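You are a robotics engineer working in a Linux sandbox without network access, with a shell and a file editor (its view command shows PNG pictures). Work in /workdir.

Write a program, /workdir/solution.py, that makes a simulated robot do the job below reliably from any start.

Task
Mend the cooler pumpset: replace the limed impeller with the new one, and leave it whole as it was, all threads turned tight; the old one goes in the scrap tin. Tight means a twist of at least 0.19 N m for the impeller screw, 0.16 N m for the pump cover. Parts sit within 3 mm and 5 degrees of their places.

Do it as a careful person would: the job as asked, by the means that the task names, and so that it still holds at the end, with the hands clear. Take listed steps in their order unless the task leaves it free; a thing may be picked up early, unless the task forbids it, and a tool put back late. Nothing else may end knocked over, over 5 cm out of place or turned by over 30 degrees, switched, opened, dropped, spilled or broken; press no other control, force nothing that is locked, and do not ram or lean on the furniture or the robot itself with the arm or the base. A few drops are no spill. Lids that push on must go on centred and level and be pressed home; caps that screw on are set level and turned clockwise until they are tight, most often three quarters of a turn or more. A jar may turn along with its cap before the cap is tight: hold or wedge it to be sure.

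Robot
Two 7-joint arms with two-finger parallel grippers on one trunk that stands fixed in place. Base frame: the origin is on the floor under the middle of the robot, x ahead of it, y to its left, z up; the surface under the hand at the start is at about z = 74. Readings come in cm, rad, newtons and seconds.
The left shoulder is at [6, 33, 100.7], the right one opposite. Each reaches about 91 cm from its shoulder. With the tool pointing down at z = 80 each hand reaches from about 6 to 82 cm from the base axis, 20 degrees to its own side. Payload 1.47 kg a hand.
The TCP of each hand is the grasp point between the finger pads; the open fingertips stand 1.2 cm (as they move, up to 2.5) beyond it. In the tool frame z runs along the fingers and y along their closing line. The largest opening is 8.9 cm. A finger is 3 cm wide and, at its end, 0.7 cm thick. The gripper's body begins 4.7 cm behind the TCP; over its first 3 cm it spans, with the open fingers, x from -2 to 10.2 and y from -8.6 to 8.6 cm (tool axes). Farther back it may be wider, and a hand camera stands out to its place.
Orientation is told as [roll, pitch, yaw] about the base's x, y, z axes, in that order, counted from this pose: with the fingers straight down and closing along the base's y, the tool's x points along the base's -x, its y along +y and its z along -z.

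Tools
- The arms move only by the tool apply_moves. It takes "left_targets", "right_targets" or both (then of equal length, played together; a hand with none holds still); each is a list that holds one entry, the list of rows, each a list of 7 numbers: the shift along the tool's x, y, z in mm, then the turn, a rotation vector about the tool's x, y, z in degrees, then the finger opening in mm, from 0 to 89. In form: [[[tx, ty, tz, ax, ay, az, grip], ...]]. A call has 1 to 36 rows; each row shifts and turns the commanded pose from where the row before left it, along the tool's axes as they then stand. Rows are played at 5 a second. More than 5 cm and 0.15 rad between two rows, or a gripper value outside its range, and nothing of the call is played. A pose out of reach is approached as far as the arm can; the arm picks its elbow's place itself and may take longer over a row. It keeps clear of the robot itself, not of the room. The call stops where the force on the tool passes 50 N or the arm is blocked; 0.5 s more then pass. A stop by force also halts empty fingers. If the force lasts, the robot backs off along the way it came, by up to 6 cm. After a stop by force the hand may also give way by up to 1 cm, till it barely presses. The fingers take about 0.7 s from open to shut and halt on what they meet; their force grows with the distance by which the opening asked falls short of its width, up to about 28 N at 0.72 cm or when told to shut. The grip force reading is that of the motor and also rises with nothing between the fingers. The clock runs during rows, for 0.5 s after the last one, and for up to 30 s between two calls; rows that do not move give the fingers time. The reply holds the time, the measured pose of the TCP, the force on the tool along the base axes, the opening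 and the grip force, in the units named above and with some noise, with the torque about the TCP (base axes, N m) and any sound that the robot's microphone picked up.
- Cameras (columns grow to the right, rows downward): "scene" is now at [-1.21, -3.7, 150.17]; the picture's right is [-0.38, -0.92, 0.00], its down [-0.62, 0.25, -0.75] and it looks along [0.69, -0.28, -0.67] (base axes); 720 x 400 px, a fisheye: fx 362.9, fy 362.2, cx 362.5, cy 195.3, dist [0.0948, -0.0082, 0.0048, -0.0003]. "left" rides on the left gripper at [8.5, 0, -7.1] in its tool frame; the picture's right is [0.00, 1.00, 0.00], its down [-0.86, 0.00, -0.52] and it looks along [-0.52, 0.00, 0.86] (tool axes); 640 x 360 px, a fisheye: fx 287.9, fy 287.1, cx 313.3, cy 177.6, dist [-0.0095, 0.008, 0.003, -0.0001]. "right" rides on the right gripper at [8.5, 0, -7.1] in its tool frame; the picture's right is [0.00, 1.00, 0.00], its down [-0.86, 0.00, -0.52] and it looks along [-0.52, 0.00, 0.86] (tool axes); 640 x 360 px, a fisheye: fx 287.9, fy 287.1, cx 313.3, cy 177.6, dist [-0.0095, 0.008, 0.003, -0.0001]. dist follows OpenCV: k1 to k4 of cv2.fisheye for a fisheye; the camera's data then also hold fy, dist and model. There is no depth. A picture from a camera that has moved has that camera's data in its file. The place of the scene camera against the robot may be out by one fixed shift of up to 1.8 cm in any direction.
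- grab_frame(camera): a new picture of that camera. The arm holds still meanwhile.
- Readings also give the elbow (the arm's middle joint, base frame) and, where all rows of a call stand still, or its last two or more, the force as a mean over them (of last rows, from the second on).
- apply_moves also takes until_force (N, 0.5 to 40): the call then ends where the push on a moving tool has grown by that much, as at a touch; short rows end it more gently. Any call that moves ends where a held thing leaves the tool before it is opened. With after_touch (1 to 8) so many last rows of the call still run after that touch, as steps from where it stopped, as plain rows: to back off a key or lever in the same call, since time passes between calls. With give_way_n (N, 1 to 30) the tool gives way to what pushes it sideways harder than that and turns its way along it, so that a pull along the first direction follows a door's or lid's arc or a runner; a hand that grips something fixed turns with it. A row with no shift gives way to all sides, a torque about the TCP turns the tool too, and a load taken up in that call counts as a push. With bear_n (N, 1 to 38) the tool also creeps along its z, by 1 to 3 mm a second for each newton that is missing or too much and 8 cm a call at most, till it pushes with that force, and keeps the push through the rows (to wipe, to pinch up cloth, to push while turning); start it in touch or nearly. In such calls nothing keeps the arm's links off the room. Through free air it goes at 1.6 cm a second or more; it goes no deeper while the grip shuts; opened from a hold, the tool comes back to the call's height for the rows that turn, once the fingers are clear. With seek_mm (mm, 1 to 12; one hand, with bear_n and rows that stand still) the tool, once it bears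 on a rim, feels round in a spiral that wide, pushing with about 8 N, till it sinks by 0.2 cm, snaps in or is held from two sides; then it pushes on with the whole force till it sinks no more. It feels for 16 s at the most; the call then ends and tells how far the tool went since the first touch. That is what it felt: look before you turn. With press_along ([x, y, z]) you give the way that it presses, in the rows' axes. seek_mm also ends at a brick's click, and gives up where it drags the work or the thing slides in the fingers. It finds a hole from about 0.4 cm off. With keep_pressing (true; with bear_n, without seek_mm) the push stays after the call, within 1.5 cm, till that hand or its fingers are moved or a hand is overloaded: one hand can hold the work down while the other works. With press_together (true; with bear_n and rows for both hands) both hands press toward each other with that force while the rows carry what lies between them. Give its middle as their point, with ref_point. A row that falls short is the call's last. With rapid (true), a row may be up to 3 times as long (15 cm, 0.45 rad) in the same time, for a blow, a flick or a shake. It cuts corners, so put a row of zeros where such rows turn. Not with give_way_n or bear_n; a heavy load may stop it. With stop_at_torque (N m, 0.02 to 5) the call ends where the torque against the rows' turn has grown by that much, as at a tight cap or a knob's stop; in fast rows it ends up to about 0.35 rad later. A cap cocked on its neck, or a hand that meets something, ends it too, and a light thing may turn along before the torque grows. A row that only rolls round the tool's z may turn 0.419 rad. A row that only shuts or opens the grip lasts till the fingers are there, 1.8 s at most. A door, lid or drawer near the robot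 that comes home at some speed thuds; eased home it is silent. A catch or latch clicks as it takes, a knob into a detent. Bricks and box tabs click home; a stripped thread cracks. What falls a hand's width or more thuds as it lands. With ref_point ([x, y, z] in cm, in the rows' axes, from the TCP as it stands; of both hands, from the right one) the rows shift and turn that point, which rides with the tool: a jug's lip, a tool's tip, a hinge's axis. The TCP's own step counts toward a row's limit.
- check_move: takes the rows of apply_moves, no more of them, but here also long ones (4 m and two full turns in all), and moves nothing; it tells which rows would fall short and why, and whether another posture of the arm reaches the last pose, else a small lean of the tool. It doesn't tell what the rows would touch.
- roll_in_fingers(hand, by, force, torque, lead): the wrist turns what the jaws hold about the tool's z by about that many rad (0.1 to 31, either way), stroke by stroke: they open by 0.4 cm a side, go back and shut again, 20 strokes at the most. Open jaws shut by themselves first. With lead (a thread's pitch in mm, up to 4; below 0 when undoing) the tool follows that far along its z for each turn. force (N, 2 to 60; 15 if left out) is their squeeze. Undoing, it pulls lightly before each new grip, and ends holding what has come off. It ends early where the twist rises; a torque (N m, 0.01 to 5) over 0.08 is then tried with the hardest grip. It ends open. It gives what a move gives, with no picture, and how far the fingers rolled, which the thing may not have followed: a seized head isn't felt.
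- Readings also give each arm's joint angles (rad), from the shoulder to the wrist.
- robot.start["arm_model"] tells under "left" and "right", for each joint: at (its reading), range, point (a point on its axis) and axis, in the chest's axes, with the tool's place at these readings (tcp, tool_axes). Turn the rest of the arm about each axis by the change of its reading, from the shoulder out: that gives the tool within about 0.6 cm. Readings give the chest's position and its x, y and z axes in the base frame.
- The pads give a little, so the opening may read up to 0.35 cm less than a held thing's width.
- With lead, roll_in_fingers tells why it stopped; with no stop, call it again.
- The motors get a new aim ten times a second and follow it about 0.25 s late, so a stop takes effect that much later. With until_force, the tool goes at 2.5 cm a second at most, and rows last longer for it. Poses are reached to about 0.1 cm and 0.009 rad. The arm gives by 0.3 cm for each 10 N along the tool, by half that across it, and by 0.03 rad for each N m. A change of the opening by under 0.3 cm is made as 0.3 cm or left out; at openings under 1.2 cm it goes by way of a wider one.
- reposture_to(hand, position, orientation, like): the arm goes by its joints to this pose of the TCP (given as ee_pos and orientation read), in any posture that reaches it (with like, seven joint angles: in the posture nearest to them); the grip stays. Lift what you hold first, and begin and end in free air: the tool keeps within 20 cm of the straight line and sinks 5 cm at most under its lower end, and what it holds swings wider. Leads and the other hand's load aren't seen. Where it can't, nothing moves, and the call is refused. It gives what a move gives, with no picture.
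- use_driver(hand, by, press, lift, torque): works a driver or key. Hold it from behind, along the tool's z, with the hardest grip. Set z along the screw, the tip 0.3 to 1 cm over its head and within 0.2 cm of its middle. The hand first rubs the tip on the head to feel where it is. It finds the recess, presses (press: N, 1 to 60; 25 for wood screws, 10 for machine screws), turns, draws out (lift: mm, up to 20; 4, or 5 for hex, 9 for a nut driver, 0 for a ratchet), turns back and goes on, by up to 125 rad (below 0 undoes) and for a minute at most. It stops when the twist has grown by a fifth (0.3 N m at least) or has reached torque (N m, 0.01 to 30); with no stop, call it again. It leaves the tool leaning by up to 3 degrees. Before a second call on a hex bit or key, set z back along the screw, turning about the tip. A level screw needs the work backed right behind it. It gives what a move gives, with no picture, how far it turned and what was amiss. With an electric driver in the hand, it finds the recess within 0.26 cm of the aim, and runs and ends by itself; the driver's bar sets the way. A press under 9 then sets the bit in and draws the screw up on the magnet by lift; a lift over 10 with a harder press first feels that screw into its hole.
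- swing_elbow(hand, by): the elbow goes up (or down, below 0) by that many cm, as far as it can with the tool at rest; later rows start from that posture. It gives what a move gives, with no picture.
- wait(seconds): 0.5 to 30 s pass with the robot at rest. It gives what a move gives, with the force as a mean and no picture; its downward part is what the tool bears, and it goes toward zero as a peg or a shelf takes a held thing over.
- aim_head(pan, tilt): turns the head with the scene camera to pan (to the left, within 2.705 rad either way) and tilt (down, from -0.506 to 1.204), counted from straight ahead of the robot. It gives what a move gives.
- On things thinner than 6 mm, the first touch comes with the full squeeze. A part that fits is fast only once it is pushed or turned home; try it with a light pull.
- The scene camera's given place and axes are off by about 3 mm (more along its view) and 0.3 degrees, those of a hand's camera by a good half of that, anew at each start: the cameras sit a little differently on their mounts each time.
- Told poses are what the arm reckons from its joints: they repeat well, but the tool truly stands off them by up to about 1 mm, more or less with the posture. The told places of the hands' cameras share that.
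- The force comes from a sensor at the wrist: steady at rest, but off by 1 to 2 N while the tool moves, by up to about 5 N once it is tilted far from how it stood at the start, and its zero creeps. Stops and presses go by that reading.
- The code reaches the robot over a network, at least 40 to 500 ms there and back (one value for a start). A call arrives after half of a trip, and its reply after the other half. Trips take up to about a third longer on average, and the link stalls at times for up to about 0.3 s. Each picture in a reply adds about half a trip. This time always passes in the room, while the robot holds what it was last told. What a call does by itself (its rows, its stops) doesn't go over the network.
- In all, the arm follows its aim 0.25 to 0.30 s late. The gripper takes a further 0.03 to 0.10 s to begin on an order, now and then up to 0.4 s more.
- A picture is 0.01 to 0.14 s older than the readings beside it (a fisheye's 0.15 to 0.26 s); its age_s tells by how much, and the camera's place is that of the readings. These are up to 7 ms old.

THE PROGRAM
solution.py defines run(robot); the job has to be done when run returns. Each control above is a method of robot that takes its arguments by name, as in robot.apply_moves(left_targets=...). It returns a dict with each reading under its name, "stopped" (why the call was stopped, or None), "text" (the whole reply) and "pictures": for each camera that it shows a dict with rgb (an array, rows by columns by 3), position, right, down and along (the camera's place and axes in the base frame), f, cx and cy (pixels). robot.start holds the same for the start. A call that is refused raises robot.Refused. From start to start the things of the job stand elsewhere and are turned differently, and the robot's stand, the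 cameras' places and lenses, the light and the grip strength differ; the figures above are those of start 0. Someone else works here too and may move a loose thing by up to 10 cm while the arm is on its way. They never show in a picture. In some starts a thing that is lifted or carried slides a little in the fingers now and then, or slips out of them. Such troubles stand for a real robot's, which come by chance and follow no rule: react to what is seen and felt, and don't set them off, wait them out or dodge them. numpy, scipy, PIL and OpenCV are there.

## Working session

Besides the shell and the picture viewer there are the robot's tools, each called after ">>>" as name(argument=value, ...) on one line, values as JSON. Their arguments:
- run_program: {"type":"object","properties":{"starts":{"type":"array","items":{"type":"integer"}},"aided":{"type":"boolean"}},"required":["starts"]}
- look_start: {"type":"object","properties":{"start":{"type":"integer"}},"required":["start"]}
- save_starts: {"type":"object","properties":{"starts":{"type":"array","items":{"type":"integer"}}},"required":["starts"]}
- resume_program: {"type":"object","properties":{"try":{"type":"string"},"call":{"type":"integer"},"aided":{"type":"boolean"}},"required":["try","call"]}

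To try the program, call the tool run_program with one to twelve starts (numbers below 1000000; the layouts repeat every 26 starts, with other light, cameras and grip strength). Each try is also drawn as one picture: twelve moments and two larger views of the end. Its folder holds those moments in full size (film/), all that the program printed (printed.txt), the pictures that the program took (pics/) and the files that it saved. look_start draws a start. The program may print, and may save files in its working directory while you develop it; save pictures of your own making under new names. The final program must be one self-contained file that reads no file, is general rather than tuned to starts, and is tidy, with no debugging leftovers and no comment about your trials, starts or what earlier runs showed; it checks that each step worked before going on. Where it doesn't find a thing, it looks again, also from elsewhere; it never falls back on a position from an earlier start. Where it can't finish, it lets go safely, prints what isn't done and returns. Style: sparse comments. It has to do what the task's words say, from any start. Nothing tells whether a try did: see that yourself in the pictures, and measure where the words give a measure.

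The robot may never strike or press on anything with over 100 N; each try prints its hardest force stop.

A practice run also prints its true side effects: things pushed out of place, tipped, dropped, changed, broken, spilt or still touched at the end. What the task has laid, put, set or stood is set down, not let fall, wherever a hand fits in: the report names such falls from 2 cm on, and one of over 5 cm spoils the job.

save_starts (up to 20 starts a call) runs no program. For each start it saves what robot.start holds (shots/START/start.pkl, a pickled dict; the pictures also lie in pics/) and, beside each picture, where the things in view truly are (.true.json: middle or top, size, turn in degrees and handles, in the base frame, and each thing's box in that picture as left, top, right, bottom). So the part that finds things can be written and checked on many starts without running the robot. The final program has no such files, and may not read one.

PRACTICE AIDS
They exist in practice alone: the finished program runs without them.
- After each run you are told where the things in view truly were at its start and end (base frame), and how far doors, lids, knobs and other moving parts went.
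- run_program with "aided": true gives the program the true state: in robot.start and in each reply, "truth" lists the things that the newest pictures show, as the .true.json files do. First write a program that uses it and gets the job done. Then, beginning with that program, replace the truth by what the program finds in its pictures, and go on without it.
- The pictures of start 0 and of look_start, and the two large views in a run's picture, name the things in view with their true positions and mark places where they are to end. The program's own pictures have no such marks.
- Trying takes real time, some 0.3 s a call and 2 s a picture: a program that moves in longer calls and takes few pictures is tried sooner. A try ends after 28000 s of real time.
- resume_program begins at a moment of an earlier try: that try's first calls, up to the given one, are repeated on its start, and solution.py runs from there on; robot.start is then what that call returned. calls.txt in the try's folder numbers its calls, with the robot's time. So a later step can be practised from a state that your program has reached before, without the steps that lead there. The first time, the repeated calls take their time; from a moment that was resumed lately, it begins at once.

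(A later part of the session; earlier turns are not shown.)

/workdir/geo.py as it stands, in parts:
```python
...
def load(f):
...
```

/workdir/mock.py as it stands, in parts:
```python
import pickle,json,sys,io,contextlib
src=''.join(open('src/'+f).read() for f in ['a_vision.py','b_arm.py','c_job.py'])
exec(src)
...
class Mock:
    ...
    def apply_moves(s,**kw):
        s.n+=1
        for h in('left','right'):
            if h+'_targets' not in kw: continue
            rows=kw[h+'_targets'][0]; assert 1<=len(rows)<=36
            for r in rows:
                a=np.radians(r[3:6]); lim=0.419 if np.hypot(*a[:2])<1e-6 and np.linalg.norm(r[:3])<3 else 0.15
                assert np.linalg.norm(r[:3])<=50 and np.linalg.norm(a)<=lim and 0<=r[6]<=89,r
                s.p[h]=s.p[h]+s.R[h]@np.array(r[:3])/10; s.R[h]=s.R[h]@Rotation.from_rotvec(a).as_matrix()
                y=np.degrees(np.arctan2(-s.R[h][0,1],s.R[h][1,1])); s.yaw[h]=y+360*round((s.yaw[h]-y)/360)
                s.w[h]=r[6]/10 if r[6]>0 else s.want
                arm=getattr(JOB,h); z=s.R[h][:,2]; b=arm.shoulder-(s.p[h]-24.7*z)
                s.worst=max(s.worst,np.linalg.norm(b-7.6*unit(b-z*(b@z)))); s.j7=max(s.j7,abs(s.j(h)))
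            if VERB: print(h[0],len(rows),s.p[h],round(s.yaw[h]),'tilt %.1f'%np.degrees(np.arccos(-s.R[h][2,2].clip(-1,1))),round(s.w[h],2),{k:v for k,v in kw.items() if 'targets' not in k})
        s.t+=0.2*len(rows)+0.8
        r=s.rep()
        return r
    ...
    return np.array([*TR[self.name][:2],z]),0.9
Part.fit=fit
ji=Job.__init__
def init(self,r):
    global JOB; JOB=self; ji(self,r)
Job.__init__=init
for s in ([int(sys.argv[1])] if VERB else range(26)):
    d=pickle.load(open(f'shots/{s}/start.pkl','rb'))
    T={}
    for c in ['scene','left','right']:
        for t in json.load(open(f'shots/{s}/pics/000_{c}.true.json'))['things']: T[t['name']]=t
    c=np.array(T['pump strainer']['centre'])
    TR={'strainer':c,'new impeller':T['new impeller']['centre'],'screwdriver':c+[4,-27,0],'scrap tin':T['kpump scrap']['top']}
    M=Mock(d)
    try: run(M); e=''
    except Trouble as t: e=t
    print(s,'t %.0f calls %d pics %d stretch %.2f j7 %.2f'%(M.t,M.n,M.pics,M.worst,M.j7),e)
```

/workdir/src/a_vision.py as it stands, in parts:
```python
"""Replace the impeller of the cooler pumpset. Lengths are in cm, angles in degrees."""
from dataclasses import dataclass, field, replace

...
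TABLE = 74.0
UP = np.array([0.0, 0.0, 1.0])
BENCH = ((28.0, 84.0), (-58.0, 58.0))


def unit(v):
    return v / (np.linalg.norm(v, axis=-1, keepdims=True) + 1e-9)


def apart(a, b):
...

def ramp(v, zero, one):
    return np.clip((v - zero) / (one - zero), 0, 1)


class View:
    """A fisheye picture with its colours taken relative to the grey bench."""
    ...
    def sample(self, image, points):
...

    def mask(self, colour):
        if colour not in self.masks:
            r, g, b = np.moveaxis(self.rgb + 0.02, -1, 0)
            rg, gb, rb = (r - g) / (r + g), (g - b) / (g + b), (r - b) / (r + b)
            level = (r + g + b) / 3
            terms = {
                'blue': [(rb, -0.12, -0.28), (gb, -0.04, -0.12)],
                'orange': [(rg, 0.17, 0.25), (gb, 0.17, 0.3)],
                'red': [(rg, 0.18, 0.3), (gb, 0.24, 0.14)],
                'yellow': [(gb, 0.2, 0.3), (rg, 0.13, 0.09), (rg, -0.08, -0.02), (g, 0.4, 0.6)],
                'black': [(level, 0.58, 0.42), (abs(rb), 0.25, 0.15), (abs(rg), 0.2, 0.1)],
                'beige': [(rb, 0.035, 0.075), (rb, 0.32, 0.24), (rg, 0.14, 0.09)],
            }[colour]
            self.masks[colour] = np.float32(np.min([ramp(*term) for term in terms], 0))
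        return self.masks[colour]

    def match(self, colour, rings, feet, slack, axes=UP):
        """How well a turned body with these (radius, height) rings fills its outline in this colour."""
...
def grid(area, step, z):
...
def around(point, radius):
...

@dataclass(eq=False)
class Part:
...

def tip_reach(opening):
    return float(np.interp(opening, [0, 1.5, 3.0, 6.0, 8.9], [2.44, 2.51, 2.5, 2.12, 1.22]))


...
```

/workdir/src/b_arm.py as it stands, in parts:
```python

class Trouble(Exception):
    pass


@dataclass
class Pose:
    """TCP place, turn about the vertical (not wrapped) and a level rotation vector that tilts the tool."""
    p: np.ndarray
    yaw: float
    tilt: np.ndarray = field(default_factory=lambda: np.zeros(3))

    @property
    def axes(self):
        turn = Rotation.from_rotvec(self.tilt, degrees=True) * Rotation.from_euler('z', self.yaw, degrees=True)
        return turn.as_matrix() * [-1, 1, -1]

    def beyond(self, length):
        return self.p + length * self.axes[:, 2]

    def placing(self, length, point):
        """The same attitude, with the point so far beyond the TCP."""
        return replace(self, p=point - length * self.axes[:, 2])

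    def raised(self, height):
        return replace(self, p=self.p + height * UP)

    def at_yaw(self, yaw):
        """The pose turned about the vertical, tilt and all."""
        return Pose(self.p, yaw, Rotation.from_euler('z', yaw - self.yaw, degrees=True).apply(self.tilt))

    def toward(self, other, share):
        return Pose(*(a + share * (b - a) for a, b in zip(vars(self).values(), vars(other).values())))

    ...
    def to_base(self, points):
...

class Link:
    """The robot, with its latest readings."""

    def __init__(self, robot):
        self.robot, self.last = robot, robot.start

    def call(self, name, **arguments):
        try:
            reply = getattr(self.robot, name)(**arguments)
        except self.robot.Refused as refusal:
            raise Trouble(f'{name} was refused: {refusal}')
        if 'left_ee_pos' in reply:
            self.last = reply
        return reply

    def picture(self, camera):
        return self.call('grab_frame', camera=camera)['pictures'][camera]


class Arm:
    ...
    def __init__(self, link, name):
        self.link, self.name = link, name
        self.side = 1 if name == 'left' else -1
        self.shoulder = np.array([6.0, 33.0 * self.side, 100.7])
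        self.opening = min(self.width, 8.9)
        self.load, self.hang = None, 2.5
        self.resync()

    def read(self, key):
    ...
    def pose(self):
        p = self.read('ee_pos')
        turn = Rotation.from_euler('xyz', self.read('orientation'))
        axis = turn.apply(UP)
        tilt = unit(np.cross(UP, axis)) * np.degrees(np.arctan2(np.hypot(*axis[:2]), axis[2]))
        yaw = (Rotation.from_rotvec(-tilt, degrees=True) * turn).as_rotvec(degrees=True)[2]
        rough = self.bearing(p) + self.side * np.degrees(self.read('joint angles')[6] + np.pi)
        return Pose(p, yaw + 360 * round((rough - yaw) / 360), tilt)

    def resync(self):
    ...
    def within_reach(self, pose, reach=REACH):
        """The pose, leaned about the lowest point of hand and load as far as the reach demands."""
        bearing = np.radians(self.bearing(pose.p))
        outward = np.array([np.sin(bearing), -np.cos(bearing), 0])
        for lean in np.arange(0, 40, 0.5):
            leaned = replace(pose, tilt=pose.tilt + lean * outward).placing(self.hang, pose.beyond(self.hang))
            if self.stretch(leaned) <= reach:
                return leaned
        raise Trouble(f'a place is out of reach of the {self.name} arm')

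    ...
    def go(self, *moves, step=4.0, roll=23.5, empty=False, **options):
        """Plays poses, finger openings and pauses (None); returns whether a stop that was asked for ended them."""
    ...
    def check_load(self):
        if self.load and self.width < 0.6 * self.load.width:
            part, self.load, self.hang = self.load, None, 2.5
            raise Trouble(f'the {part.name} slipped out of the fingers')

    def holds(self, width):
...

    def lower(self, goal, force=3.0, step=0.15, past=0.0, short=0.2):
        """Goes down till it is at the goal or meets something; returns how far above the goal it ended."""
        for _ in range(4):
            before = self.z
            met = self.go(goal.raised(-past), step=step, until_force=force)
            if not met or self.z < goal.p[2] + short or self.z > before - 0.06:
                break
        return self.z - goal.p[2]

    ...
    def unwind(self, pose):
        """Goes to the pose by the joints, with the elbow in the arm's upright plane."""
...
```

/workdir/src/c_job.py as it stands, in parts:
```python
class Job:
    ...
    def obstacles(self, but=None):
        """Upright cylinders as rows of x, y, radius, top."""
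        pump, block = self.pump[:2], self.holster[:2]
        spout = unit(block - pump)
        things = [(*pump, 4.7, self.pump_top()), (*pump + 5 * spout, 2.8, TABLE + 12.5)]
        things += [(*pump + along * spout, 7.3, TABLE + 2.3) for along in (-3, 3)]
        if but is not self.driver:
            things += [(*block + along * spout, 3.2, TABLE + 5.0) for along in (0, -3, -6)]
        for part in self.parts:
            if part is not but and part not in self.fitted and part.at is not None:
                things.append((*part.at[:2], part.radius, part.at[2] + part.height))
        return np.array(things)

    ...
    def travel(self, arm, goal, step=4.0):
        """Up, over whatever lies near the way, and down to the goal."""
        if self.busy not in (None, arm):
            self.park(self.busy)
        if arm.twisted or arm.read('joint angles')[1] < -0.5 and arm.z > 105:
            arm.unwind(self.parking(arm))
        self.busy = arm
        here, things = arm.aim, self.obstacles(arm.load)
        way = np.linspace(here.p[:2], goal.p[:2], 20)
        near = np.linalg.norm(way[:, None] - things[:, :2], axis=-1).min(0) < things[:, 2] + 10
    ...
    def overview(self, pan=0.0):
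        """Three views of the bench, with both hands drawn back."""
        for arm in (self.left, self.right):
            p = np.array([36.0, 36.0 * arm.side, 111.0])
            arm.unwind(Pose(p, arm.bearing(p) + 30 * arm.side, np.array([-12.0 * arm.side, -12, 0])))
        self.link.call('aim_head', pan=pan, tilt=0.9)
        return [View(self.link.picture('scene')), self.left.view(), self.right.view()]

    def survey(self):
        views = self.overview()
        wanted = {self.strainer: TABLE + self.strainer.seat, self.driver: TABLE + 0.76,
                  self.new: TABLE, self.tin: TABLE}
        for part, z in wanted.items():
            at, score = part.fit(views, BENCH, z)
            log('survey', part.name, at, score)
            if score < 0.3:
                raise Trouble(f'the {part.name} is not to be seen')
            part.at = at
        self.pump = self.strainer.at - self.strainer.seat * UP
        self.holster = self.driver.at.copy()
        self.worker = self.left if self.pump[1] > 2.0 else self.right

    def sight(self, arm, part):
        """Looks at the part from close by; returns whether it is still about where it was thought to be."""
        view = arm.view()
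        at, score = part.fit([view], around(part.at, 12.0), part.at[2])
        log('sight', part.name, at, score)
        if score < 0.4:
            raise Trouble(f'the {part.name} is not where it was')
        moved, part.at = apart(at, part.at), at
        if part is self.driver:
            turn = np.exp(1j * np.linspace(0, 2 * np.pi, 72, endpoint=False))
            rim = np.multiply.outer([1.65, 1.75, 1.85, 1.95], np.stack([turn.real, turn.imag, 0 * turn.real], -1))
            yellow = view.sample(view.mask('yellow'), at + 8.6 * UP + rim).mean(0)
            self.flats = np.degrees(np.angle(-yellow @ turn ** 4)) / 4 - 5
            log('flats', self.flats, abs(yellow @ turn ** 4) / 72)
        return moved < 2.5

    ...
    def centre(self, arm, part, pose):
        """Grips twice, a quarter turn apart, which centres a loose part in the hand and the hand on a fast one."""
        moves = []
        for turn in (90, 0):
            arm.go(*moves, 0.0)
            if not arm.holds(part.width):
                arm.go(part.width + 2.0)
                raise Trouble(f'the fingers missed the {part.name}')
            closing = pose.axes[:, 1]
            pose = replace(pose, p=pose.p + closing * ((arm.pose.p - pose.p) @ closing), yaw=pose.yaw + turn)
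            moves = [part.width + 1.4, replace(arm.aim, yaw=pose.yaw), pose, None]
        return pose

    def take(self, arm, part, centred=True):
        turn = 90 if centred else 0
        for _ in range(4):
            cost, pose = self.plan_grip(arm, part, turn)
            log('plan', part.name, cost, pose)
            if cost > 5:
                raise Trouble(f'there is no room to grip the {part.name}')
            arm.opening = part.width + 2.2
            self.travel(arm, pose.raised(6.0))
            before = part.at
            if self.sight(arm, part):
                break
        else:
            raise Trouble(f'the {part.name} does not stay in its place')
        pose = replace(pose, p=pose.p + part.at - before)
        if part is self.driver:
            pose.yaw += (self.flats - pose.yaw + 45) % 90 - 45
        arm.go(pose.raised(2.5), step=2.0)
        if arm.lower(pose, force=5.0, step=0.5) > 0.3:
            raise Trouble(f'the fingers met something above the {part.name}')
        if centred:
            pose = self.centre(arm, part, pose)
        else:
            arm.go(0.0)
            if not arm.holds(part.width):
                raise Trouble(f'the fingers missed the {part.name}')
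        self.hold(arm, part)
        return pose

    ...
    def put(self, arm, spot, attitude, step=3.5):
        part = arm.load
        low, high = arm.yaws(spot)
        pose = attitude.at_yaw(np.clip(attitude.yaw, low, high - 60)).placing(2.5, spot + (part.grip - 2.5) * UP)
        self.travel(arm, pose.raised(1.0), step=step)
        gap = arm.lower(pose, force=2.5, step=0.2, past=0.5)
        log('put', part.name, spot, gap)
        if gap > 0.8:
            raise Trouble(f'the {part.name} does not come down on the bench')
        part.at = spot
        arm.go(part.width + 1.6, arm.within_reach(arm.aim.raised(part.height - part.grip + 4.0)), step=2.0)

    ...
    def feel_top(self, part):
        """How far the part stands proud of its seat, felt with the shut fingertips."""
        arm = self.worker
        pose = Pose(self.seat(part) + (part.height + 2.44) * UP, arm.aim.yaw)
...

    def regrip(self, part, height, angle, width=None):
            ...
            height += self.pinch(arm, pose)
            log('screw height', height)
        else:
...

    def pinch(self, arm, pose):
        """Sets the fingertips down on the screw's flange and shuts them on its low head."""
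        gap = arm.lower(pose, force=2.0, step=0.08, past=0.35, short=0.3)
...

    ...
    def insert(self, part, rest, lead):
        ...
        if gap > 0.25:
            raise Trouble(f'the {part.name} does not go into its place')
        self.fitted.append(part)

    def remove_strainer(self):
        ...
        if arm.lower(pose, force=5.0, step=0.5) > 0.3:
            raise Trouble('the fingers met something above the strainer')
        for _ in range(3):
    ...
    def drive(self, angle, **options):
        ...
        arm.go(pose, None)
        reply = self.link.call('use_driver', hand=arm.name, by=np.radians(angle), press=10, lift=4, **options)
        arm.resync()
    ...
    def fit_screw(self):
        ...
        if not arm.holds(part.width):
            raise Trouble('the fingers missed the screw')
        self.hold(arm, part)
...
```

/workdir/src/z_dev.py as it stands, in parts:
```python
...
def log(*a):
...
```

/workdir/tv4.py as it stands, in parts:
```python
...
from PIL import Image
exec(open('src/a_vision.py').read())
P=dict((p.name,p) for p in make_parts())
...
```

View /workdir/v/m.png

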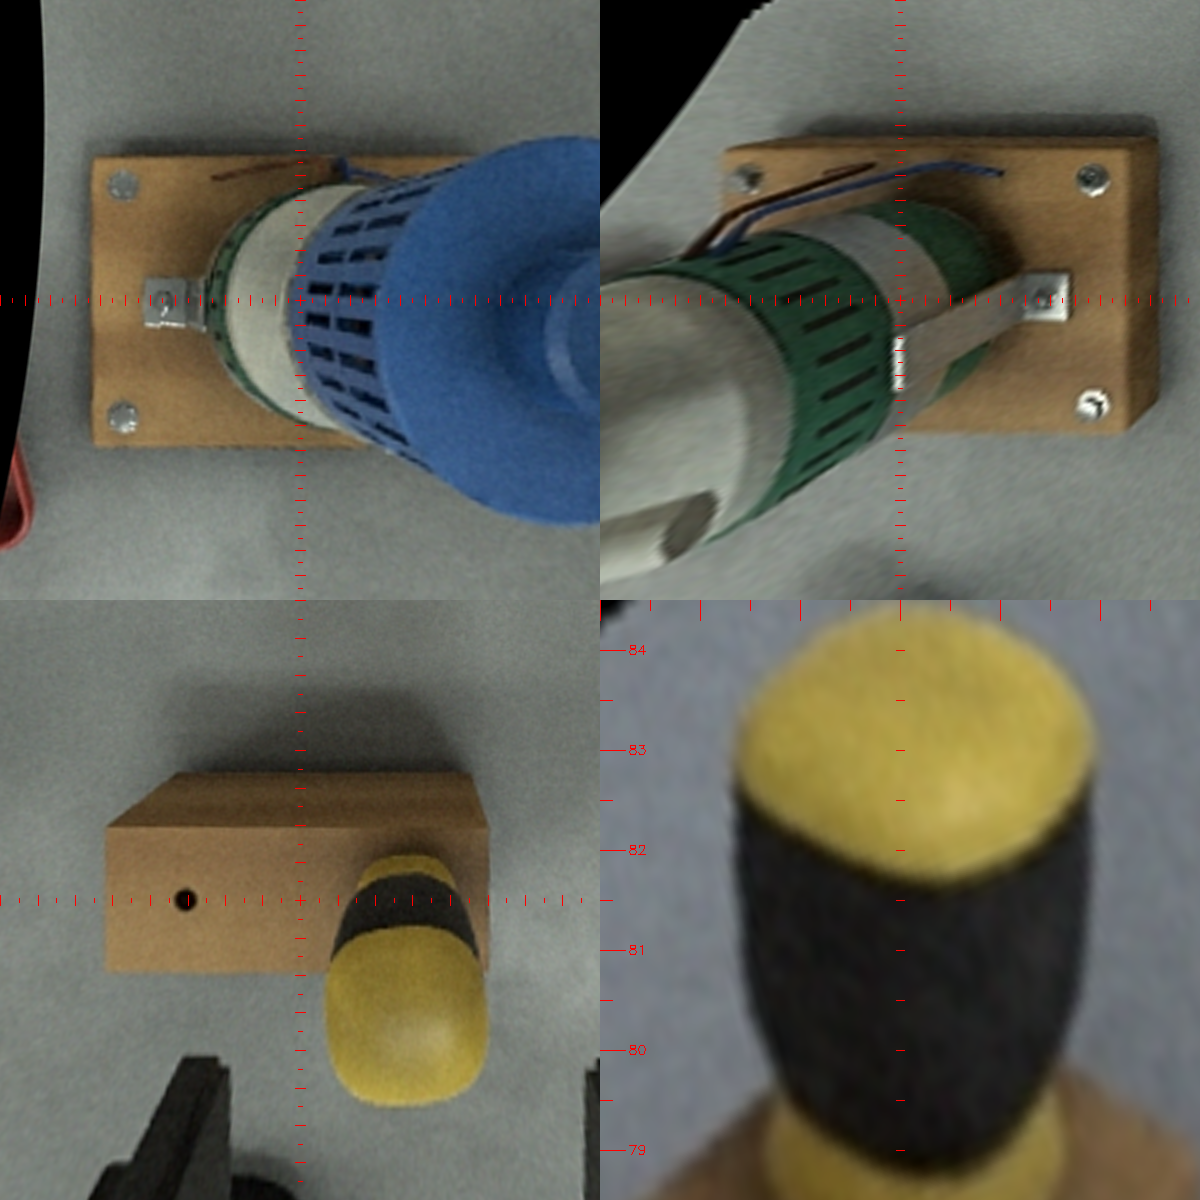

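```bash
cd /workdir && for s in 0 9; do python3 lg.py 019_start$s ">> insert strainer" 12 | cut -c1-170; done; python3 lg.py 019_start0 "STEP fit_impeller" 60 | tail -32 | grep -v "^ T" | cut -c1-200; cp -r src src_019
```

```text
 >> insert strainer 0.02
202 t543.7 R r18 {uf: 32} [65.07 -5.0 95.97] [ 0.4 -0.5 -5. ] F [-1.5 -0.8 -0.1] Tz 0.0 w 2.76 @ 16: TOUCH heard: snap
 T pump strainer [65.0 -5.0 91.3] tilt 0 yaw -90.0 rel [ 0.11 -0.04 4.67]
203 t545.0 R r2 [64.99 -5.08 96.22] [-0.1 0.1 -4.4] F [-0.1 0.1 -0.7] Tz 0.01 w 4.44 
204 t547.0 R r4 [64.96 -5.03 98.39] [ 0. 0.1 -4.5] F [-0.2 0.1 -0.8] Tz 0.0 w 0.0 
205 t549.7 R r15 {uf: 2.0} [65.03 -5.01 97.54] [ 0. 0.1 -4.4] F [-0.2 0.0 -0.2] Tz 0.0 w 0.0 @ 10: TOUCH
206 t550.6 R r1 [65.03 -5.06 98.18] [ 0. 0.1 -4.5] F [-0.2 0.0 -0.7] Tz -0.01 w 0.0 
 >> top strainer -0.01
 >> STEP scrap_old
 >> plan limed impeller 0.02 Pose(p=array([ 50.  -12.  78.15]) yaw=np.float64(239.3562542858246) tilt=array([ 0. -0. 0.]))
207 t555.3 R r20 [54.94 -54.05 101.9] [ 0.1 0.2 -113.3] F [-0.1 0.1 -0.6] Tz -0.01 w 0.0 
208 t559.2 L reposture_to [54.97 54.04 101.97] [ 0.2 -0.2 -156.8] F [-0.5 -0.1 0.6] Tz -0.02 w 8.88 
 >> insert strainer -0.19
195 t528.6 R r18 {uf: 32} [65.03 0.1 96.07] [ 0.3 -0.8 -0.8] F [-1.0 -0.2 0.2] Tz 0.01 w 2.8 @ 16: TOUCH heard: snap
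 T pump strainer [65.0 0.0 91.3] tilt 0 yaw -90.0 rel [ 0.1 -0.12 4.77]
196 t529.8 R r2 [64.95 0.08 96.23] [-0.2 -0.2 -0.8] F [0.1 -0.2 -0.3] Tz -0.01 w 4.48 
197 t531.9 R r4 [64.97 0.07 98.56] [-0.2 -0.1 -0.8] F [0.0 -0.1 -0.2] Tz -0.01 w 0.0 
198 t534.6 R r15 {uf: 2.0} [64.96 0.11 97.7] [-0.2 -0.1 -0.8] F [-0.3 -0.3 0.9] Tz 0.0 w 0.0 @ 11: TOUCH
199 t535.5 R r1 [64.95 0.07 98.24] [-0.2 -0.1 -0.8] F [0.1 0.2 0.0] Tz -0.01 w 0.0 
 >> top strainer 0.01
 >> STEP scrap_old
 >> plan limed impeller 0.1 Pose(p=array([ 52.  -10.  78.15]) yaw=np.float64(166.930587441167) tilt=array([-0. -0. 0.]))
200 t540.4 R r21 [55.04 -54.01 101.92] [ 0. 0.2 -113.2] F [-0.1 0.0 0.0] Tz -0.01 w 0.0 
201 t544.2 L reposture_to [54.96 54.03 102.0] [ 0.1 0. -156.8] F [-0.2 0.5 0.3] Tz -0.02 w 8.88 
 >> insert new impeller 0.32
103 t283.6 R r3 {bear_n: 5 seek_mm: 3} [65.05 -4.94 93.05] [ 0. 0.1 -4.8] F [-0.1 0.2 0.3] Tz -0.01 w 1.76 @ 3: it sank and bears again or is held from two sides the right tool went since the first to
 >> seek -0.01
104 t284.7 R r1 [65.06 -4.95 93.04] [ 0. 0.1 -4.8] F [0.2 0.4 0.1] Tz -0.01 w 3.0 
 >> STEP fit_screw
105 t290.4 R r25 [50.02 -11.97 84.16] [-0.1 0. 70.5] F [0.1 0.4 0.0] Tz 0.0 w 2.2 
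106 grab_frame {camera: right}
 >> sight limed impeller [ 50. -12.09 74. ] 0.8
107 t291.8 R r2 [50.03 -11.95 80.8] [-0.1 0. 70.5] F [0.2 0.3 0.3] Tz 0.0 w 2.2 
108 t293.5 R r5 {uf: 3.0} [50.03 -11.95 79.41] [-0.1 0. 70.5] F [0.1 0.5 0.1] Tz 0.0 w 2.2 
109 t297.2 R r10 [50.05 -11.98 79.65] [ 0. 0.1 160.3] F [0.1 0.4 -0.1] Tz -0.01 w 1.36 
110 t299.0 R r8 {uf: 2.0} [50.06 -12.0 79.41] [ 0. 0.1 160.3] F [0.0 0.3 0.5] Tz 0.0 w 1.36 @ 6: TOUCH
111 t300.3 R r2 [50.09 -11.98 79.41] [ 0. 0.2 160.3] F [0.2 0.4 2.6] Tz 0.01 w 0.88 
 >> pinch 0.03
112 t301.8 R r4 [50.0 -11.99 81.21] [ 0. 0.1 160.3] F [0.0 0.4 -0.2] Tz -0.01 w 0.88 
113 t306.8 R r22 [65.05 -5.03 96.42] [ 0.1 0. -4.8] F [0.2 0.5 0.0] Tz 0.0 w 0.88 
114 t307.9 R r2 [65.08 -5.01 95.63] [ 0.1 0. -4.8] F [0.1 0.5 0.2] Tz -0.01 w 0.88 
115 t311.0 R r15 {uf: 2.5} [64.95 -4.99 94.82] [ 0.1 0. -4.8] F [-0.1 0.8 -0.1] Tz 0.01 w 0.88 @ 12: TOUCH
 >> insert screw 0.03
116 t311.9 R r1 [64.95 -4.98 94.82] [ 0. 0.1 -4.7] F [-2.9 -0.2 0.4] Tz 0.01 w 0.88 
117 t315.6 R r13 {stop_at_torque: 0.08} [64.99 -5.03 94.74] [ 0.2 0. 55.3] F [-2.8 -0.5 3.2] Tz 0.02 w 0.88 
118 t320.1 R r16 [65.0 -5.0 94.94] [ 0.1 0.1 -4.5] F [0.1 0.6 0.1] Tz 0.0 w 1.36 
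119 t321.8 R r8 {uf: 2.0} [64.96 -4.97 94.71] [ 0. 0.1 -4.6] F [0.0 0.8 0.4] Tz 0.01 w 1.36 @ 5: TOUCH
```

```bash
cd /workdir && python3 - <<'EOF'
s=open('src/a_vision.py').read()
a=s.index('@dataclass(eq=False)'); b=s.index('def tip_reach')
s=s[:a]+'''def cube(area, step, low, high):
    return np.vstack([grid(area, step, z) for z in np.arange(low, high, step)])


@dataclass(eq=False)
class Part:
    """A turned body. Its heights count from its foot, that of its seat on the pump from the bench."""
    name: str
    looks: list
    radius: float
    height: float
    middle: float = 0.0  # where it is gripped when it lies on its side
    width: float = 0.0  # between the fingers, when it is gripped from above
    grip: float = 0.0  # height of the TCP then
    seat: float = 0.0
    entry: float = 0.0  # how far it slides onto the pump
    rest: float = 0.0  # how much of that is thread
    thread: float = 0.0
    state: str = 'laid'  # or 'fitted', 'held', 'lost'
    at: np.ndarray = None

    def lose(self, near, why):
        self.state, self.at = 'lost', near
        return Trouble(why)

    def fit(self, views, area, z):
        """The best place for the upright part in the area, and its score."""
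        step = 0.25 * self.radius
        for slack in (1.1 * step, 0.6 * step, 0.4 * step):
            feet = grid(area, step, z)
            slack = max(slack, *(view.blur(feet) for view in views))
            scores = np.sort([view.match(*self.looks[0], feet, slack) for view in views], 0)[-2:].mean(0)
            best = feet[np.argmax(scores)]
            area, step = around(best, step), step / 4
        return best, float(scores.max())

    def locate(self, views, points, count):
        """Foot, axis and score of the part in any attitude about one of the points, as the best views show it."""
        colour, rings = self.looks[0]
        hits = np.sort([view.sample(view.mask(colour) * view.seen, points) for view in views], 0)[-2]
        if hits.max(initial=0) < 0.5:
            return None, None, 0.0
        random, height = np.random.default_rng(0), np.mean(rings, 0)[1]
        poses = np.hstack([random.choice(points[hits >= 0.5], 8000), random.normal(size=(8000, 3))])
        blur = max(view.blur(poses[:, :3]) for view in views)
        for spread in (0.4, 0.3, 0.2, 0.14, 0.1, 0.06, 0.03, 0.0):
            poses[:, 3:] = axes = unit(poses[:, 3:])
            feet = poses[:, :3] - height * axes
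            slack = max((0.06 + 0.5 * spread) * self.radius, blur)
            each = [np.mean([view.match(*look, feet, slack, axes) for look in self.looks], 0) for view in views]
            scores = np.sort(each, 0)[-count:].mean(0)
            best = np.argsort(-scores)[:80]
            scatter = random.normal(size=(80, 30, 6)) * spread * np.repeat([0.5 * self.radius, 0.8], 3)
            poses = np.vstack([poses[best], *(poses[best, None] + scatter)])
        return feet[best[0]], axes[best[0]], float(scores[best[0]])


def make_parts():
    vanes = [(1.85, 0.0), (1.85, 0.3), (0.92, 2.8)]
    handle = [('yellow', [(1.7, 8.4), (1.2, 9.2)]), ('black', [(1.2, 5.0), (1.65, 6.6), (1.7, 8.2)]),
              ('yellow', [(1.4, 4.25), (1.3, 4.9)])]
    return (
        Part('strainer', [('blue', [(3.45, 0.0), (3.45, 6.0), (1.4, 7.6)])], radius=3.45, height=7.6, middle=3.5,
             width=2.8, grip=8.65, seat=13.5, entry=4.0, state='fitted'),
        Part('cover', [('black', [(2.8, 0.0), (2.8, 2.0), (1.5, 3.8)])], radius=2.8, height=3.8, middle=1.4,
             width=5.56, grip=2.7, seat=14.7, entry=2.0, rest=0.6, thread=0.3, state='fitted'),
        Part('limed impeller', [('beige', vanes)], radius=1.85, height=2.8, middle=1.0,
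             width=1.87, grip=4.15, seat=14.9, entry=3.1, state='fitted'),
        Part('new impeller', [('orange', vanes)], radius=1.85, height=2.8, middle=1.0,
             width=1.82, grip=4.15, seat=14.9, entry=3.1),
        Part('screw', [], radius=0.8, height=1.6, middle=1.15,
             width=0.88, grip=3.68, seat=16.6, entry=1.4, rest=0.5, thread=0.08, state='fitted'),
        Part('screwdriver', handle, radius=1.7, height=9.35, middle=7.0, width=3.25, grip=7.19, entry=4.5),
        Part('scrap tin', [('red', [(5.8, 0.0), (6.2, 3.2)])], radius=8.0, height=3.2),
    )


'''+s[b:]
s=s.replace('''    def mask(self, colour):''','''    def blur(self, points):
        return np.linalg.norm(self.eye - points.mean(0)) / self.cam['f']

    def mask(self, colour):''')
s=s.replace('''BENCH = ((28.0, 84.0), (-58.0, 58.0))
''','''BENCH = ((28.0, 84.0), (-58.0, 58.0))


class Trouble(Exception):
    pass
''')
s=s.replace('''def ramp(''','''def heading(angle):
    return np.array([np.cos(np.radians(angle)), np.sin(np.radians(angle)), 0.0])


def ramp(''')
open('src/a_vision.py','w').write(s)

s=open('src/b_arm.py').read()
s=s.replace('''class Trouble(Exception):
    pass


''','')
s=s.replace('''    def placing(self, length, point):
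        """The same attitude, with the point so far beyond the TCP."""
        return replace(self, p=point - length * self.axes[:, 2])
''','''    def placing(self, offset, point):
        """The same attitude, with the point at that offset in the tool frame."""
        return replace(self, p=point - self.axes @ offset)
''')
a=s.index('    def at_yaw'); b=s.index('    def toward')
s=s[:a]+s[b:]
s=s.replace('''class Link:''','''def pitched(yaw, pitch):
    """An attitude with the fingers closing level and the hand leaning toward its camera's side."""
    return Pose(np.zeros(3), yaw, -pitch * heading(yaw + 90))


@dataclass
class Load:
    part: Part
    foot: np.ndarray  # in the tool frame
    slant: float  # of the part's axis against the hand's, toward the camera
    yaw: float  # of the hand when it took the part


class Link:''')
s=s.replace('''        self.load, self.hang = None, 2.5
        self.resync()
''','''        self.load = None
        self.resync()
''')
s=s.replace('''    @property
    def pose(self):''','''    @property
    def hang(self):
        return float(np.linalg.norm(self.load.foot)) if self.load else 2.5

    @property
    def pose(self):''')
s=s.replace('''        bearing = np.radians(self.bearing(pose.p))
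        outward = np.array([np.sin(bearing), -np.cos(bearing), 0])
        for lean in np.arange(0, 40, 0.5):
            leaned = replace(pose, tilt=pose.tilt + lean * outward).placing(self.hang, pose.beyond(self.hang))
''','''        outward = heading(self.bearing(pose.p) - 90)
        for lean in np.arange(0, 50, 0.5):
            leaned = replace(pose, tilt=pose.tilt + lean * outward).placing(self.hang * UP, pose.beyond(self.hang))
''')
s=s.replace("                    self.load, self.hang = None, 2.5\n","                    self.load = None\n")
s=s.replace('''        if self.load and self.width < 0.6 * self.load.width:
            part, self.load, self.hang = self.load, None, 2.5
            raise Trouble(f'the {part.name} slipped out of the fingers')
''','''        if self.load and self.width < 0.4 * self.load.part.width:
            part, self.load = self.load.part, None
            raise part.lose(np.append(self.pose.p[:2], TABLE + 2), f'the {part.name} slipped out of the fingers')
''')
s=s.replace('''    def lower(self''','''    def release(self, *moves):
        self.go(min(self.width + 1.6, 8.9), *moves, step=2.0)

    def lower(self''')
open('src/b_arm.py','w').write(s)
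EOF
cat > src/c_bench.py <<'EOF'


class Bench:
    """Where things are, and how the hands get about between them."""

    def __init__(self, robot):
        self.link = Link(robot)
        self.arms = self.left, self.right = Arm(self.link, 'left'), Arm(self.link, 'right')
        self.parts = make_parts()
        self.strainer, self.cover, self.old, self.new, self.screw, self.driver, self.tin = self.parts
        self.pump = self.holster = self.worker = self.busy = None
        self.flats = 0.0
        self.overviews = 0

    def seat(self, part):
        return self.pump + part.seat * UP

    def obstacles(self, but=None):
        """Upright cylinders as rows of x, y, radius, top."""
        top = max([17.7] + [part.seat + part.height for part in self.parts if part.state in ('fitted', 'lost')])
        pump_and_spout = [(0, 4.7, top), (-5j, 2.8, 12.5)]
        board = [(x + y, 2.4, 2.3) for x in (-3.6, 0, 3.6) for y in (-6.6j, -3.3j, 0, 3.3j, 6.6j)]
        block = [(4 + y, 2.3, 5.0) for y in (-21j, -24j, -27j)]
        if but is self.driver and but.state != 'lost':
            block = []
        pump = complex(*self.pump[:2])
        turn = (complex(*self.holster[:2]) - pump) / (4 - 27j)
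        things = [((pump + turn * at).real, (pump + turn * at).imag, radius, TABLE + height)
                  for at, radius, height in pump_and_spout + board + block]
        things += [(*part.at[:2], part.radius, part.at[2] + part.height)
                   for part in self.parts if part.state == 'laid' and part is not but]
        return np.array(things)

    def room(self, pose, opening, but=None):
        """The least gap between the hand and anything else; the fingers may come close to the bench."""
        half = opening / 2
        finger = [(-0.8, half + 0.3, 1.8, 0.7), (0.8, half + 0.3, 1.8, 0.7), (0, half + 0.7, -1.0, 1.6),
                  (0, half + 1.9, -4.5, 2.2), (0, 2.5, -10.0, 4.0)]
        balls = np.array([(x, side * y, z, r) for x, y, z, r in finger for side in (-1, 1)]
                         + [(0, 0, -16, 4.8), (0, 0, -24, 6.5), (8.5, 0, -7.0, 2.6), (5, 0, -10, 2.2)])
        centres, things = pose.to_base(balls[:, :3]), self.obstacles(but)
        level = np.linalg.norm(centres[:, None, :2] - things[:, :2], axis=-1) - things[:, 2]
        above = centres[:, None, 2] - things[:, 3]
        gaps = np.where((level > 0) & (above > 0), np.hypot(level, above), np.maximum(level, above)).min(1)
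        gaps[8:] = np.minimum(gaps[8:], centres[8:, 2] - TABLE)
        return float((gaps - balls[:, 3]).min())

    def free_spot(self, arms, alone=False):
        """A place on the bench that these arms reach well; what one arm alone needs goes to that arm's side."""
        spots = grid(((34, 66), (-50, 50)), 2.0, TABLE)
        things = self.obstacles()
        gaps = (np.linalg.norm(spots[:, None, :2] - things[:, :2], axis=-1) - things[:, 2]).min(1)
        reaches = [np.linalg.norm(spots[:, :2] - arm.shoulder[:2], axis=1) for arm in arms]
        cost = (np.linalg.norm(spots - self.pump, axis=1) + 10 * np.maximum(9.5 - gaps, 0)
                + sum(20 * np.maximum(reach - 63, 0) + 6 * np.maximum(50 - reach, 0) for reach in reaches)
                + alone * 2 * np.maximum(18 - arms[0].side * spots[:, 1], 0))
        return spots[np.argmin(cost)]

    def travel(self, arm, goal, step=4.0):
        """Up, over whatever lies near the way, and down to the goal."""
        if self.busy not in (None, arm):
            self.park(self.busy)
        self.busy = arm
        if not arm.load and (arm.twisted or arm.read('joint angles')[1] < -0.5 and arm.z > 105):
            if arm.z < 104:
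                arm.go(arm.within_reach(arm.aim.raised(104 - arm.z)))
            arm.unwind(self.parking(arm))
        here, things = arm.aim, self.obstacles()
        lean = max(np.linalg.norm(here.tilt), np.linalg.norm(goal.tilt)) / 60
        way = np.linspace(here.p[:2], goal.p[:2], 20)
        near = np.linalg.norm(way[:, None] - things[:, :2], axis=-1).min(0) < things[:, 2] + 10 + 15 * lean
        low, end = here.p[2] - arm.hang, goal.p[2] - arm.hang
        height = max(things[near, 3].max(initial=TABLE) + 1.5 + 5 * lean, end)
        moves = []
        if low < height - 0.1:
            here = arm.within_reach(here.raised(height - low))
            moves += [here, None]
        over = arm.within_reach(goal.raised(height - end))
        # Near its highest yaw the arm swings its elbow out, and would twist round if it passed close by the shoulder.
        first, last = (min(pose.yaw, arm.yaws(pose.p)[1] - 60) for pose in (here, over))
        if min(apart(here.p, arm.shoulder), apart(over.p, arm.shoulder)) > 54 or lean > 0.3:
            first, last = here.yaw, over.yaw
        spare = 8.0 * np.linalg.norm(over.p - here.p) / step + 10
        if lean <= 0.3 and abs(np.clip(first, last - spare, last + spare) - here.yaw) > 1:
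            moves.append(replace(here, yaw=np.clip(first, last - spare, last + spare)))
        moves += [replace(over, yaw=last), over]
        if height > end + 0.1:
            moves += [arm.within_reach(goal.raised(min(1.0, height - end))), arm.within_reach(goal)]
        arm.go(*moves, None, step=step)

    def parking(self, arm):
        p = np.array([55.0, 54.0 * arm.side, 102.0])
        return Pose(p, np.mean(arm.yaws(p)))

    def park(self, arm):
        self.busy = None
        pose = self.parking(arm)
        low, high = arm.yaws(pose.p)
        self.travel(arm, replace(pose, yaw=np.clip(arm.aim.yaw, low + 30, high - 60)))
        self.busy = None

    def overview(self):
        """Three views of the bench with both hands drawn back, each time from a little elsewhere."""
        if self.busy:
            self.park(self.busy)
        x, y, pan = [(36, 36, 0.0), (42, 40, -0.3), (42, 30, 0.3)][self.overviews % 3]
        self.overviews += 1
        for arm in self.arms:
            p = np.array([x, y * arm.side, 111.0])
            arm.unwind(Pose(p, arm.bearing(p) + 30 * arm.side, np.array([-12.0 * arm.side, -12, 0])))
        self.link.call('aim_head', pan=pan, tilt=0.9)
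        return [View(self.link.picture('scene')), self.left.view(), self.right.view()]

    def look_round(self, point):
        """Three close views of a place, from three sides."""
        arm = min(self.arms, key=lambda one: abs(apart(one.shoulder, point) - 55) + 8 * (one is not self.busy))
        low, high = arm.yaws(point)
        arm.opening, views = 8.9, []
        for yaw in sorted(np.linspace(low, high - 60, 3), reverse=arm.aim.yaw > low + 120):
            pose = Pose(point + 10 * UP - 4 * heading(yaw), yaw)
            while self.room(arm.within_reach(pose), 8.9) < 3:
                pose = pose.raised(2.0)
            self.travel(arm, pose)
            views.append(arm.view())
        return views

    def find(self, part):
        """Foot and axis of a lost part, however it lies."""
        step = 0.35 * part.radius
        points = np.vstack([cube(BENCH, step, TABLE, TABLE + 8), cube(around(self.pump, 7), step, TABLE + 8, TABLE + 24),
                            cube(around(self.holster, 3), step, TABLE + 8, TABLE + 12)])
        for _ in range(8):
            guess = part.at
            if guess is None:
                foot, axis, score = part.locate(self.overview(), points, 2)
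            else:
                gaps = np.linalg.norm((points - guess)[:, :2], axis=1)
                foot, axis, score = part.locate(self.look_round(guess), points[gaps < 16], 3)
                if score < 0.4:
                    points = points[gaps > 2 * part.radius]
            log('find', part.name, guess, foot, axis, score)
            part.at = foot + part.middle * axis if score > 0.25 else None
            if guess is not None and part.at is not None and np.linalg.norm(part.at - guess) < 4:
                if score >= 0.4:
                    return foot, axis
                part.at = None
        raise Trouble(f'the {part.name} is not to be found')

    def sight(self, arm, part):
        """Looks at an upright part from close by; returns whether it is still about where it was thought to be."""
        view = arm.view()
        at, score = part.fit([view], around(part.at, 12.0), part.at[2])
        log('sight', part.name, at, score)
        if score < 0.4:
            raise part.lose(None, f'the {part.name} is not where it was')
        moved, part.at = apart(at, part.at), at
        if part is self.driver:
            turn = np.exp(1j * np.linspace(0, 2 * np.pi, 72, endpoint=False))
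            rim = np.multiply.outer([1.65, 1.75, 1.85, 1.95], np.stack([turn.real, turn.imag, 0 * turn.real], -1))
            yellow = view.sample(view.mask('yellow'), at + 8.6 * UP + rim).mean(0)
            self.flats += (np.degrees(np.angle(-yellow @ turn ** 4)) / 4 - 5 - self.flats + 45) % 90 - 45
            log('flats', self.flats)
        return moved < 2.5
EOF
cat > src/d_hands.py <<'EOF'


class Handling(Bench):
    """Picking things up, putting them down, and getting back what has fallen."""
    PITCHES = (-65, 35)

    def plan_grip(self, arm, part, turn):
        """The cost, pose and pitch of the best grip from above; with a turn, the hand is upright and can turn so far."""
        low, high = arm.yaws(part.at)
        yaws = np.arange(low - 15, high - turn - 44, 15)
        if part is self.driver:
            yaws = [low - 15 + (self.flats - turn - low + 15) % 180]
        options = []
        for pitch in [0] if turn else [0, 8, -8, 16, -16, 24, -24, 32, -32]:
            for yaw in yaws:
                poses = [pitched(yaw + some, pitch).placing(2.5 * UP, part.at + (part.grip - 2.5) * UP)
                         for some in np.arange(0, turn + 1, 45)]
                if arm.stretch(poses[0].raised(2.5)) <= arm.REACH:
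                    room = min(self.room(pose, part.width + 2.0, part) for pose in poses)
                    cost = abs(pitch) / 16 + 2 * max(2.5 - room, 0) + abs(yaw + turn - high + 60) / 600
                    options.append((cost, poses[0], pitch))
        return min(options, key=lambda option: option[0], default=(np.inf, None, 0))

    def shut(self, arm, part, *moves):
        arm.go(*moves, 0.0)
        if not arm.holds(part.width):
            arm.release()
            raise part.lose(arm.pose.beyond(part.grip - part.middle), f'the fingers missed the {part.name}')

    def centre(self, arm, part, pose):
        """Grips twice, a quarter turn apart, which centres a loose part in the hand and the hand on a fast one."""
        moves = []
        for turn in (90, 0):
            self.shut(arm, part, *moves)
            closing = pose.axes[:, 1]
            pose = replace(pose, p=pose.p + closing * ((arm.pose.p - pose.p) @ closing), yaw=pose.yaw + turn)
            moves = [part.width + 1.4, replace(arm.aim, yaw=pose.yaw), pose, None]
        return pose

    def hold(self, arm, part, pose, foot=None, slant=0.0):
        offset = part.grip * UP if foot is None else (foot - pose.p) @ pose.axes * [1, 0, 1]
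        arm.load = Load(part, offset, slant, pose.yaw)
        if part.state != 'lost':
            part.state = 'held'

    def take(self, arm, part, centred=True):
        for _ in range(4):
            cost, pose, pitch = self.plan_grip(arm, part, 90 * centred)
            log('plan', part.name, cost, pose)
            if cost > 6:
                raise Trouble(f'there is no room to grip the {part.name}')
            arm.opening = part.width + 2.2
            self.travel(arm, pose.raised(max(6.0, 10.0 - part.grip)))
            before = part.at
            if self.sight(arm, part):
                break
        else:
            raise Trouble(f'the {part.name} does not stay in its place')
        pose = replace(pose, p=pose.p + part.at - before)
        if part is self.driver:
            pose.yaw += (self.flats - pose.yaw + 45) % 90 - 45
        arm.go(pose.raised(part.height - part.grip + 3.5), step=2.0)
        if arm.lower(pose, force=5.0, step=0.5) > 0.4:
            raise part.lose(part.at + part.middle * UP, f'the fingers met something above the {part.name}')
        if centred:
            pose = self.centre(arm, part, pose)
        else:
            self.shut(arm, part)
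        self.hold(arm, part, pose, pose.beyond(2.5) - (part.grip - 2.5) * UP, -pitch)

    def take_across(self, part, foot, axis):
        """Grips a fallen part round its body, with the hand leaning so that it can turn the part upright."""
        middle = foot + part.middle * axis
        tilt, bearing = np.degrees([np.arccos(axis[2]), np.arctan2(axis[1], axis[0])])
        opening = min(2 * part.radius + 2.0, 8.9)
        depth = tip_reach(2 * part.radius) - min(1.1, 0.5 * part.radius)
        options = []
        for arm, side, pitch in product(self.arms, (1, -1), range(self.PITCHES[0], self.PITCHES[1] + 1, 5)):
            low, high = arm.yaws(middle)
            yaw = low + (bearing + 90 + 90 * side - low) % 360
            pose, slant = pitched(yaw, pitch).placing(depth * UP, middle), side * tilt - pitch
            left = abs(slant + np.clip(-slant, *self.PITCHES))
            stretch = arm.stretch(pose.raised(3.0))
            if yaw <= high and stretch <= arm.REACH:
                cost = (min(left, 30) / 10 + 2 * (left > self.leeway(part)) + abs(pitch) / 30 + max(42 - stretch, 0) / 3
                        + 4 * max(1.5 - self.room(pose, opening, part), 0) + 0.5 * (arm is not self.busy))
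                options.append((cost, arm, pose, slant))
        cost, arm, pose, slant = min(options, key=lambda option: option[0], default=(np.inf, None, None, 0))
        log('across', part.name, tilt, cost, pose, slant)
        if cost > 16:
            raise Trouble(f'there is no room to grip the fallen {part.name}')
        arm.opening = opening
        self.travel(arm, pose.raised(part.radius + 3.5))
        gap = arm.lower(pose, force=3.0, step=0.35, short=0.8)
        if gap > 1.2:
            raise Trouble(f'the fingers met something above the fallen {part.name}')
        arm.go(arm.aim.raised(0.15 * (gap > 0.1)), 0.0)
        if abs(arm.width - 2 * part.radius) > 0.4 * part.radius:
            arm.release()
            raise Trouble(f'the fingers missed the fallen {part.name}')
        self.hold(arm, part, arm.pose, foot, slant)
        return arm

    def leeway(self, part):
        """The tilt from which a part that is let go still comes upright."""
        return 3 if part in (self.driver, self.screw) else 22

    def plan_put(self, arm, spot):
        """The pose that stands the load on the spot or, if the hand cannot lean so far, lays it on its side."""
        part, slant = arm.load.part, arm.load.slant
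        pitch = np.clip(-slant, *self.PITCHES)
        if abs(slant + pitch) > self.leeway(part):
            pitch = np.clip(np.sign(slant) * 90 - slant, *self.PITCHES)
        foot = spot + part.radius * abs(np.sin(np.radians(slant + pitch))) * UP
        low, high = arm.yaws(spot)
        yaws = np.clip(arm.load.yaw + np.arange(-360, 361, 15), low - 15, high - 45)

        def cost(pose):
            stretch = arm.stretch(pose.raised(3.0))
            return (2 * max(2.5 - self.room(pose, arm.width + 1.6, part), 0) + abs(pose.yaw - arm.load.yaw) / 300
                    + abs(pitch) / 60 * max(abs(stretch - 53) - 8, 0))

        return min((pitched(yaw, pitch).placing(arm.load.foot, foot) for yaw in yaws), key=cost)

    def let_go(self, arm, spot):
        part = arm.load.part
        if part.state == 'held':
            part.state, part.at = 'laid', spot
        else:
            part.at = arm.aim.beyond(1.0)
        arm.release(arm.within_reach(arm.aim.raised(max(part.height - part.grip + 4.0, 3.0))))

    def put(self, arm, spot):
        part = arm.load.part
        pose = arm.within_reach(self.plan_put(arm, spot))
        self.travel(arm, pose.raised(1.5), step=2.0 if part is self.old else 3.0)
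        gap = arm.lower(pose, force=2.5, step=0.25, past=1.5, short=0.5)
        log('put', part.name, spot, gap)
        if gap > 1.4:
            raise Trouble(f'the {part.name} does not come down')
        self.let_go(arm, spot)

    def put_in_hole(self, arm, foot):
        """Slides the load down a hole, feeling for it where the load does not sit as expected."""
        part = arm.load.part
        pose = self.plan_put(arm, foot)
        self.travel(arm, pose.raised(part.entry + 1.5), step=3.0)
        for shift in (0, 0.6, -0.6, 1.2, -1.2):
            trial = replace(pose, p=pose.p + shift * heading(pose.yaw))
            arm.go(arm.aim.raised(0.4 * bool(shift)), replace(trial, p=np.append(trial.p[:2], arm.aim.p[2] + 0.4)))
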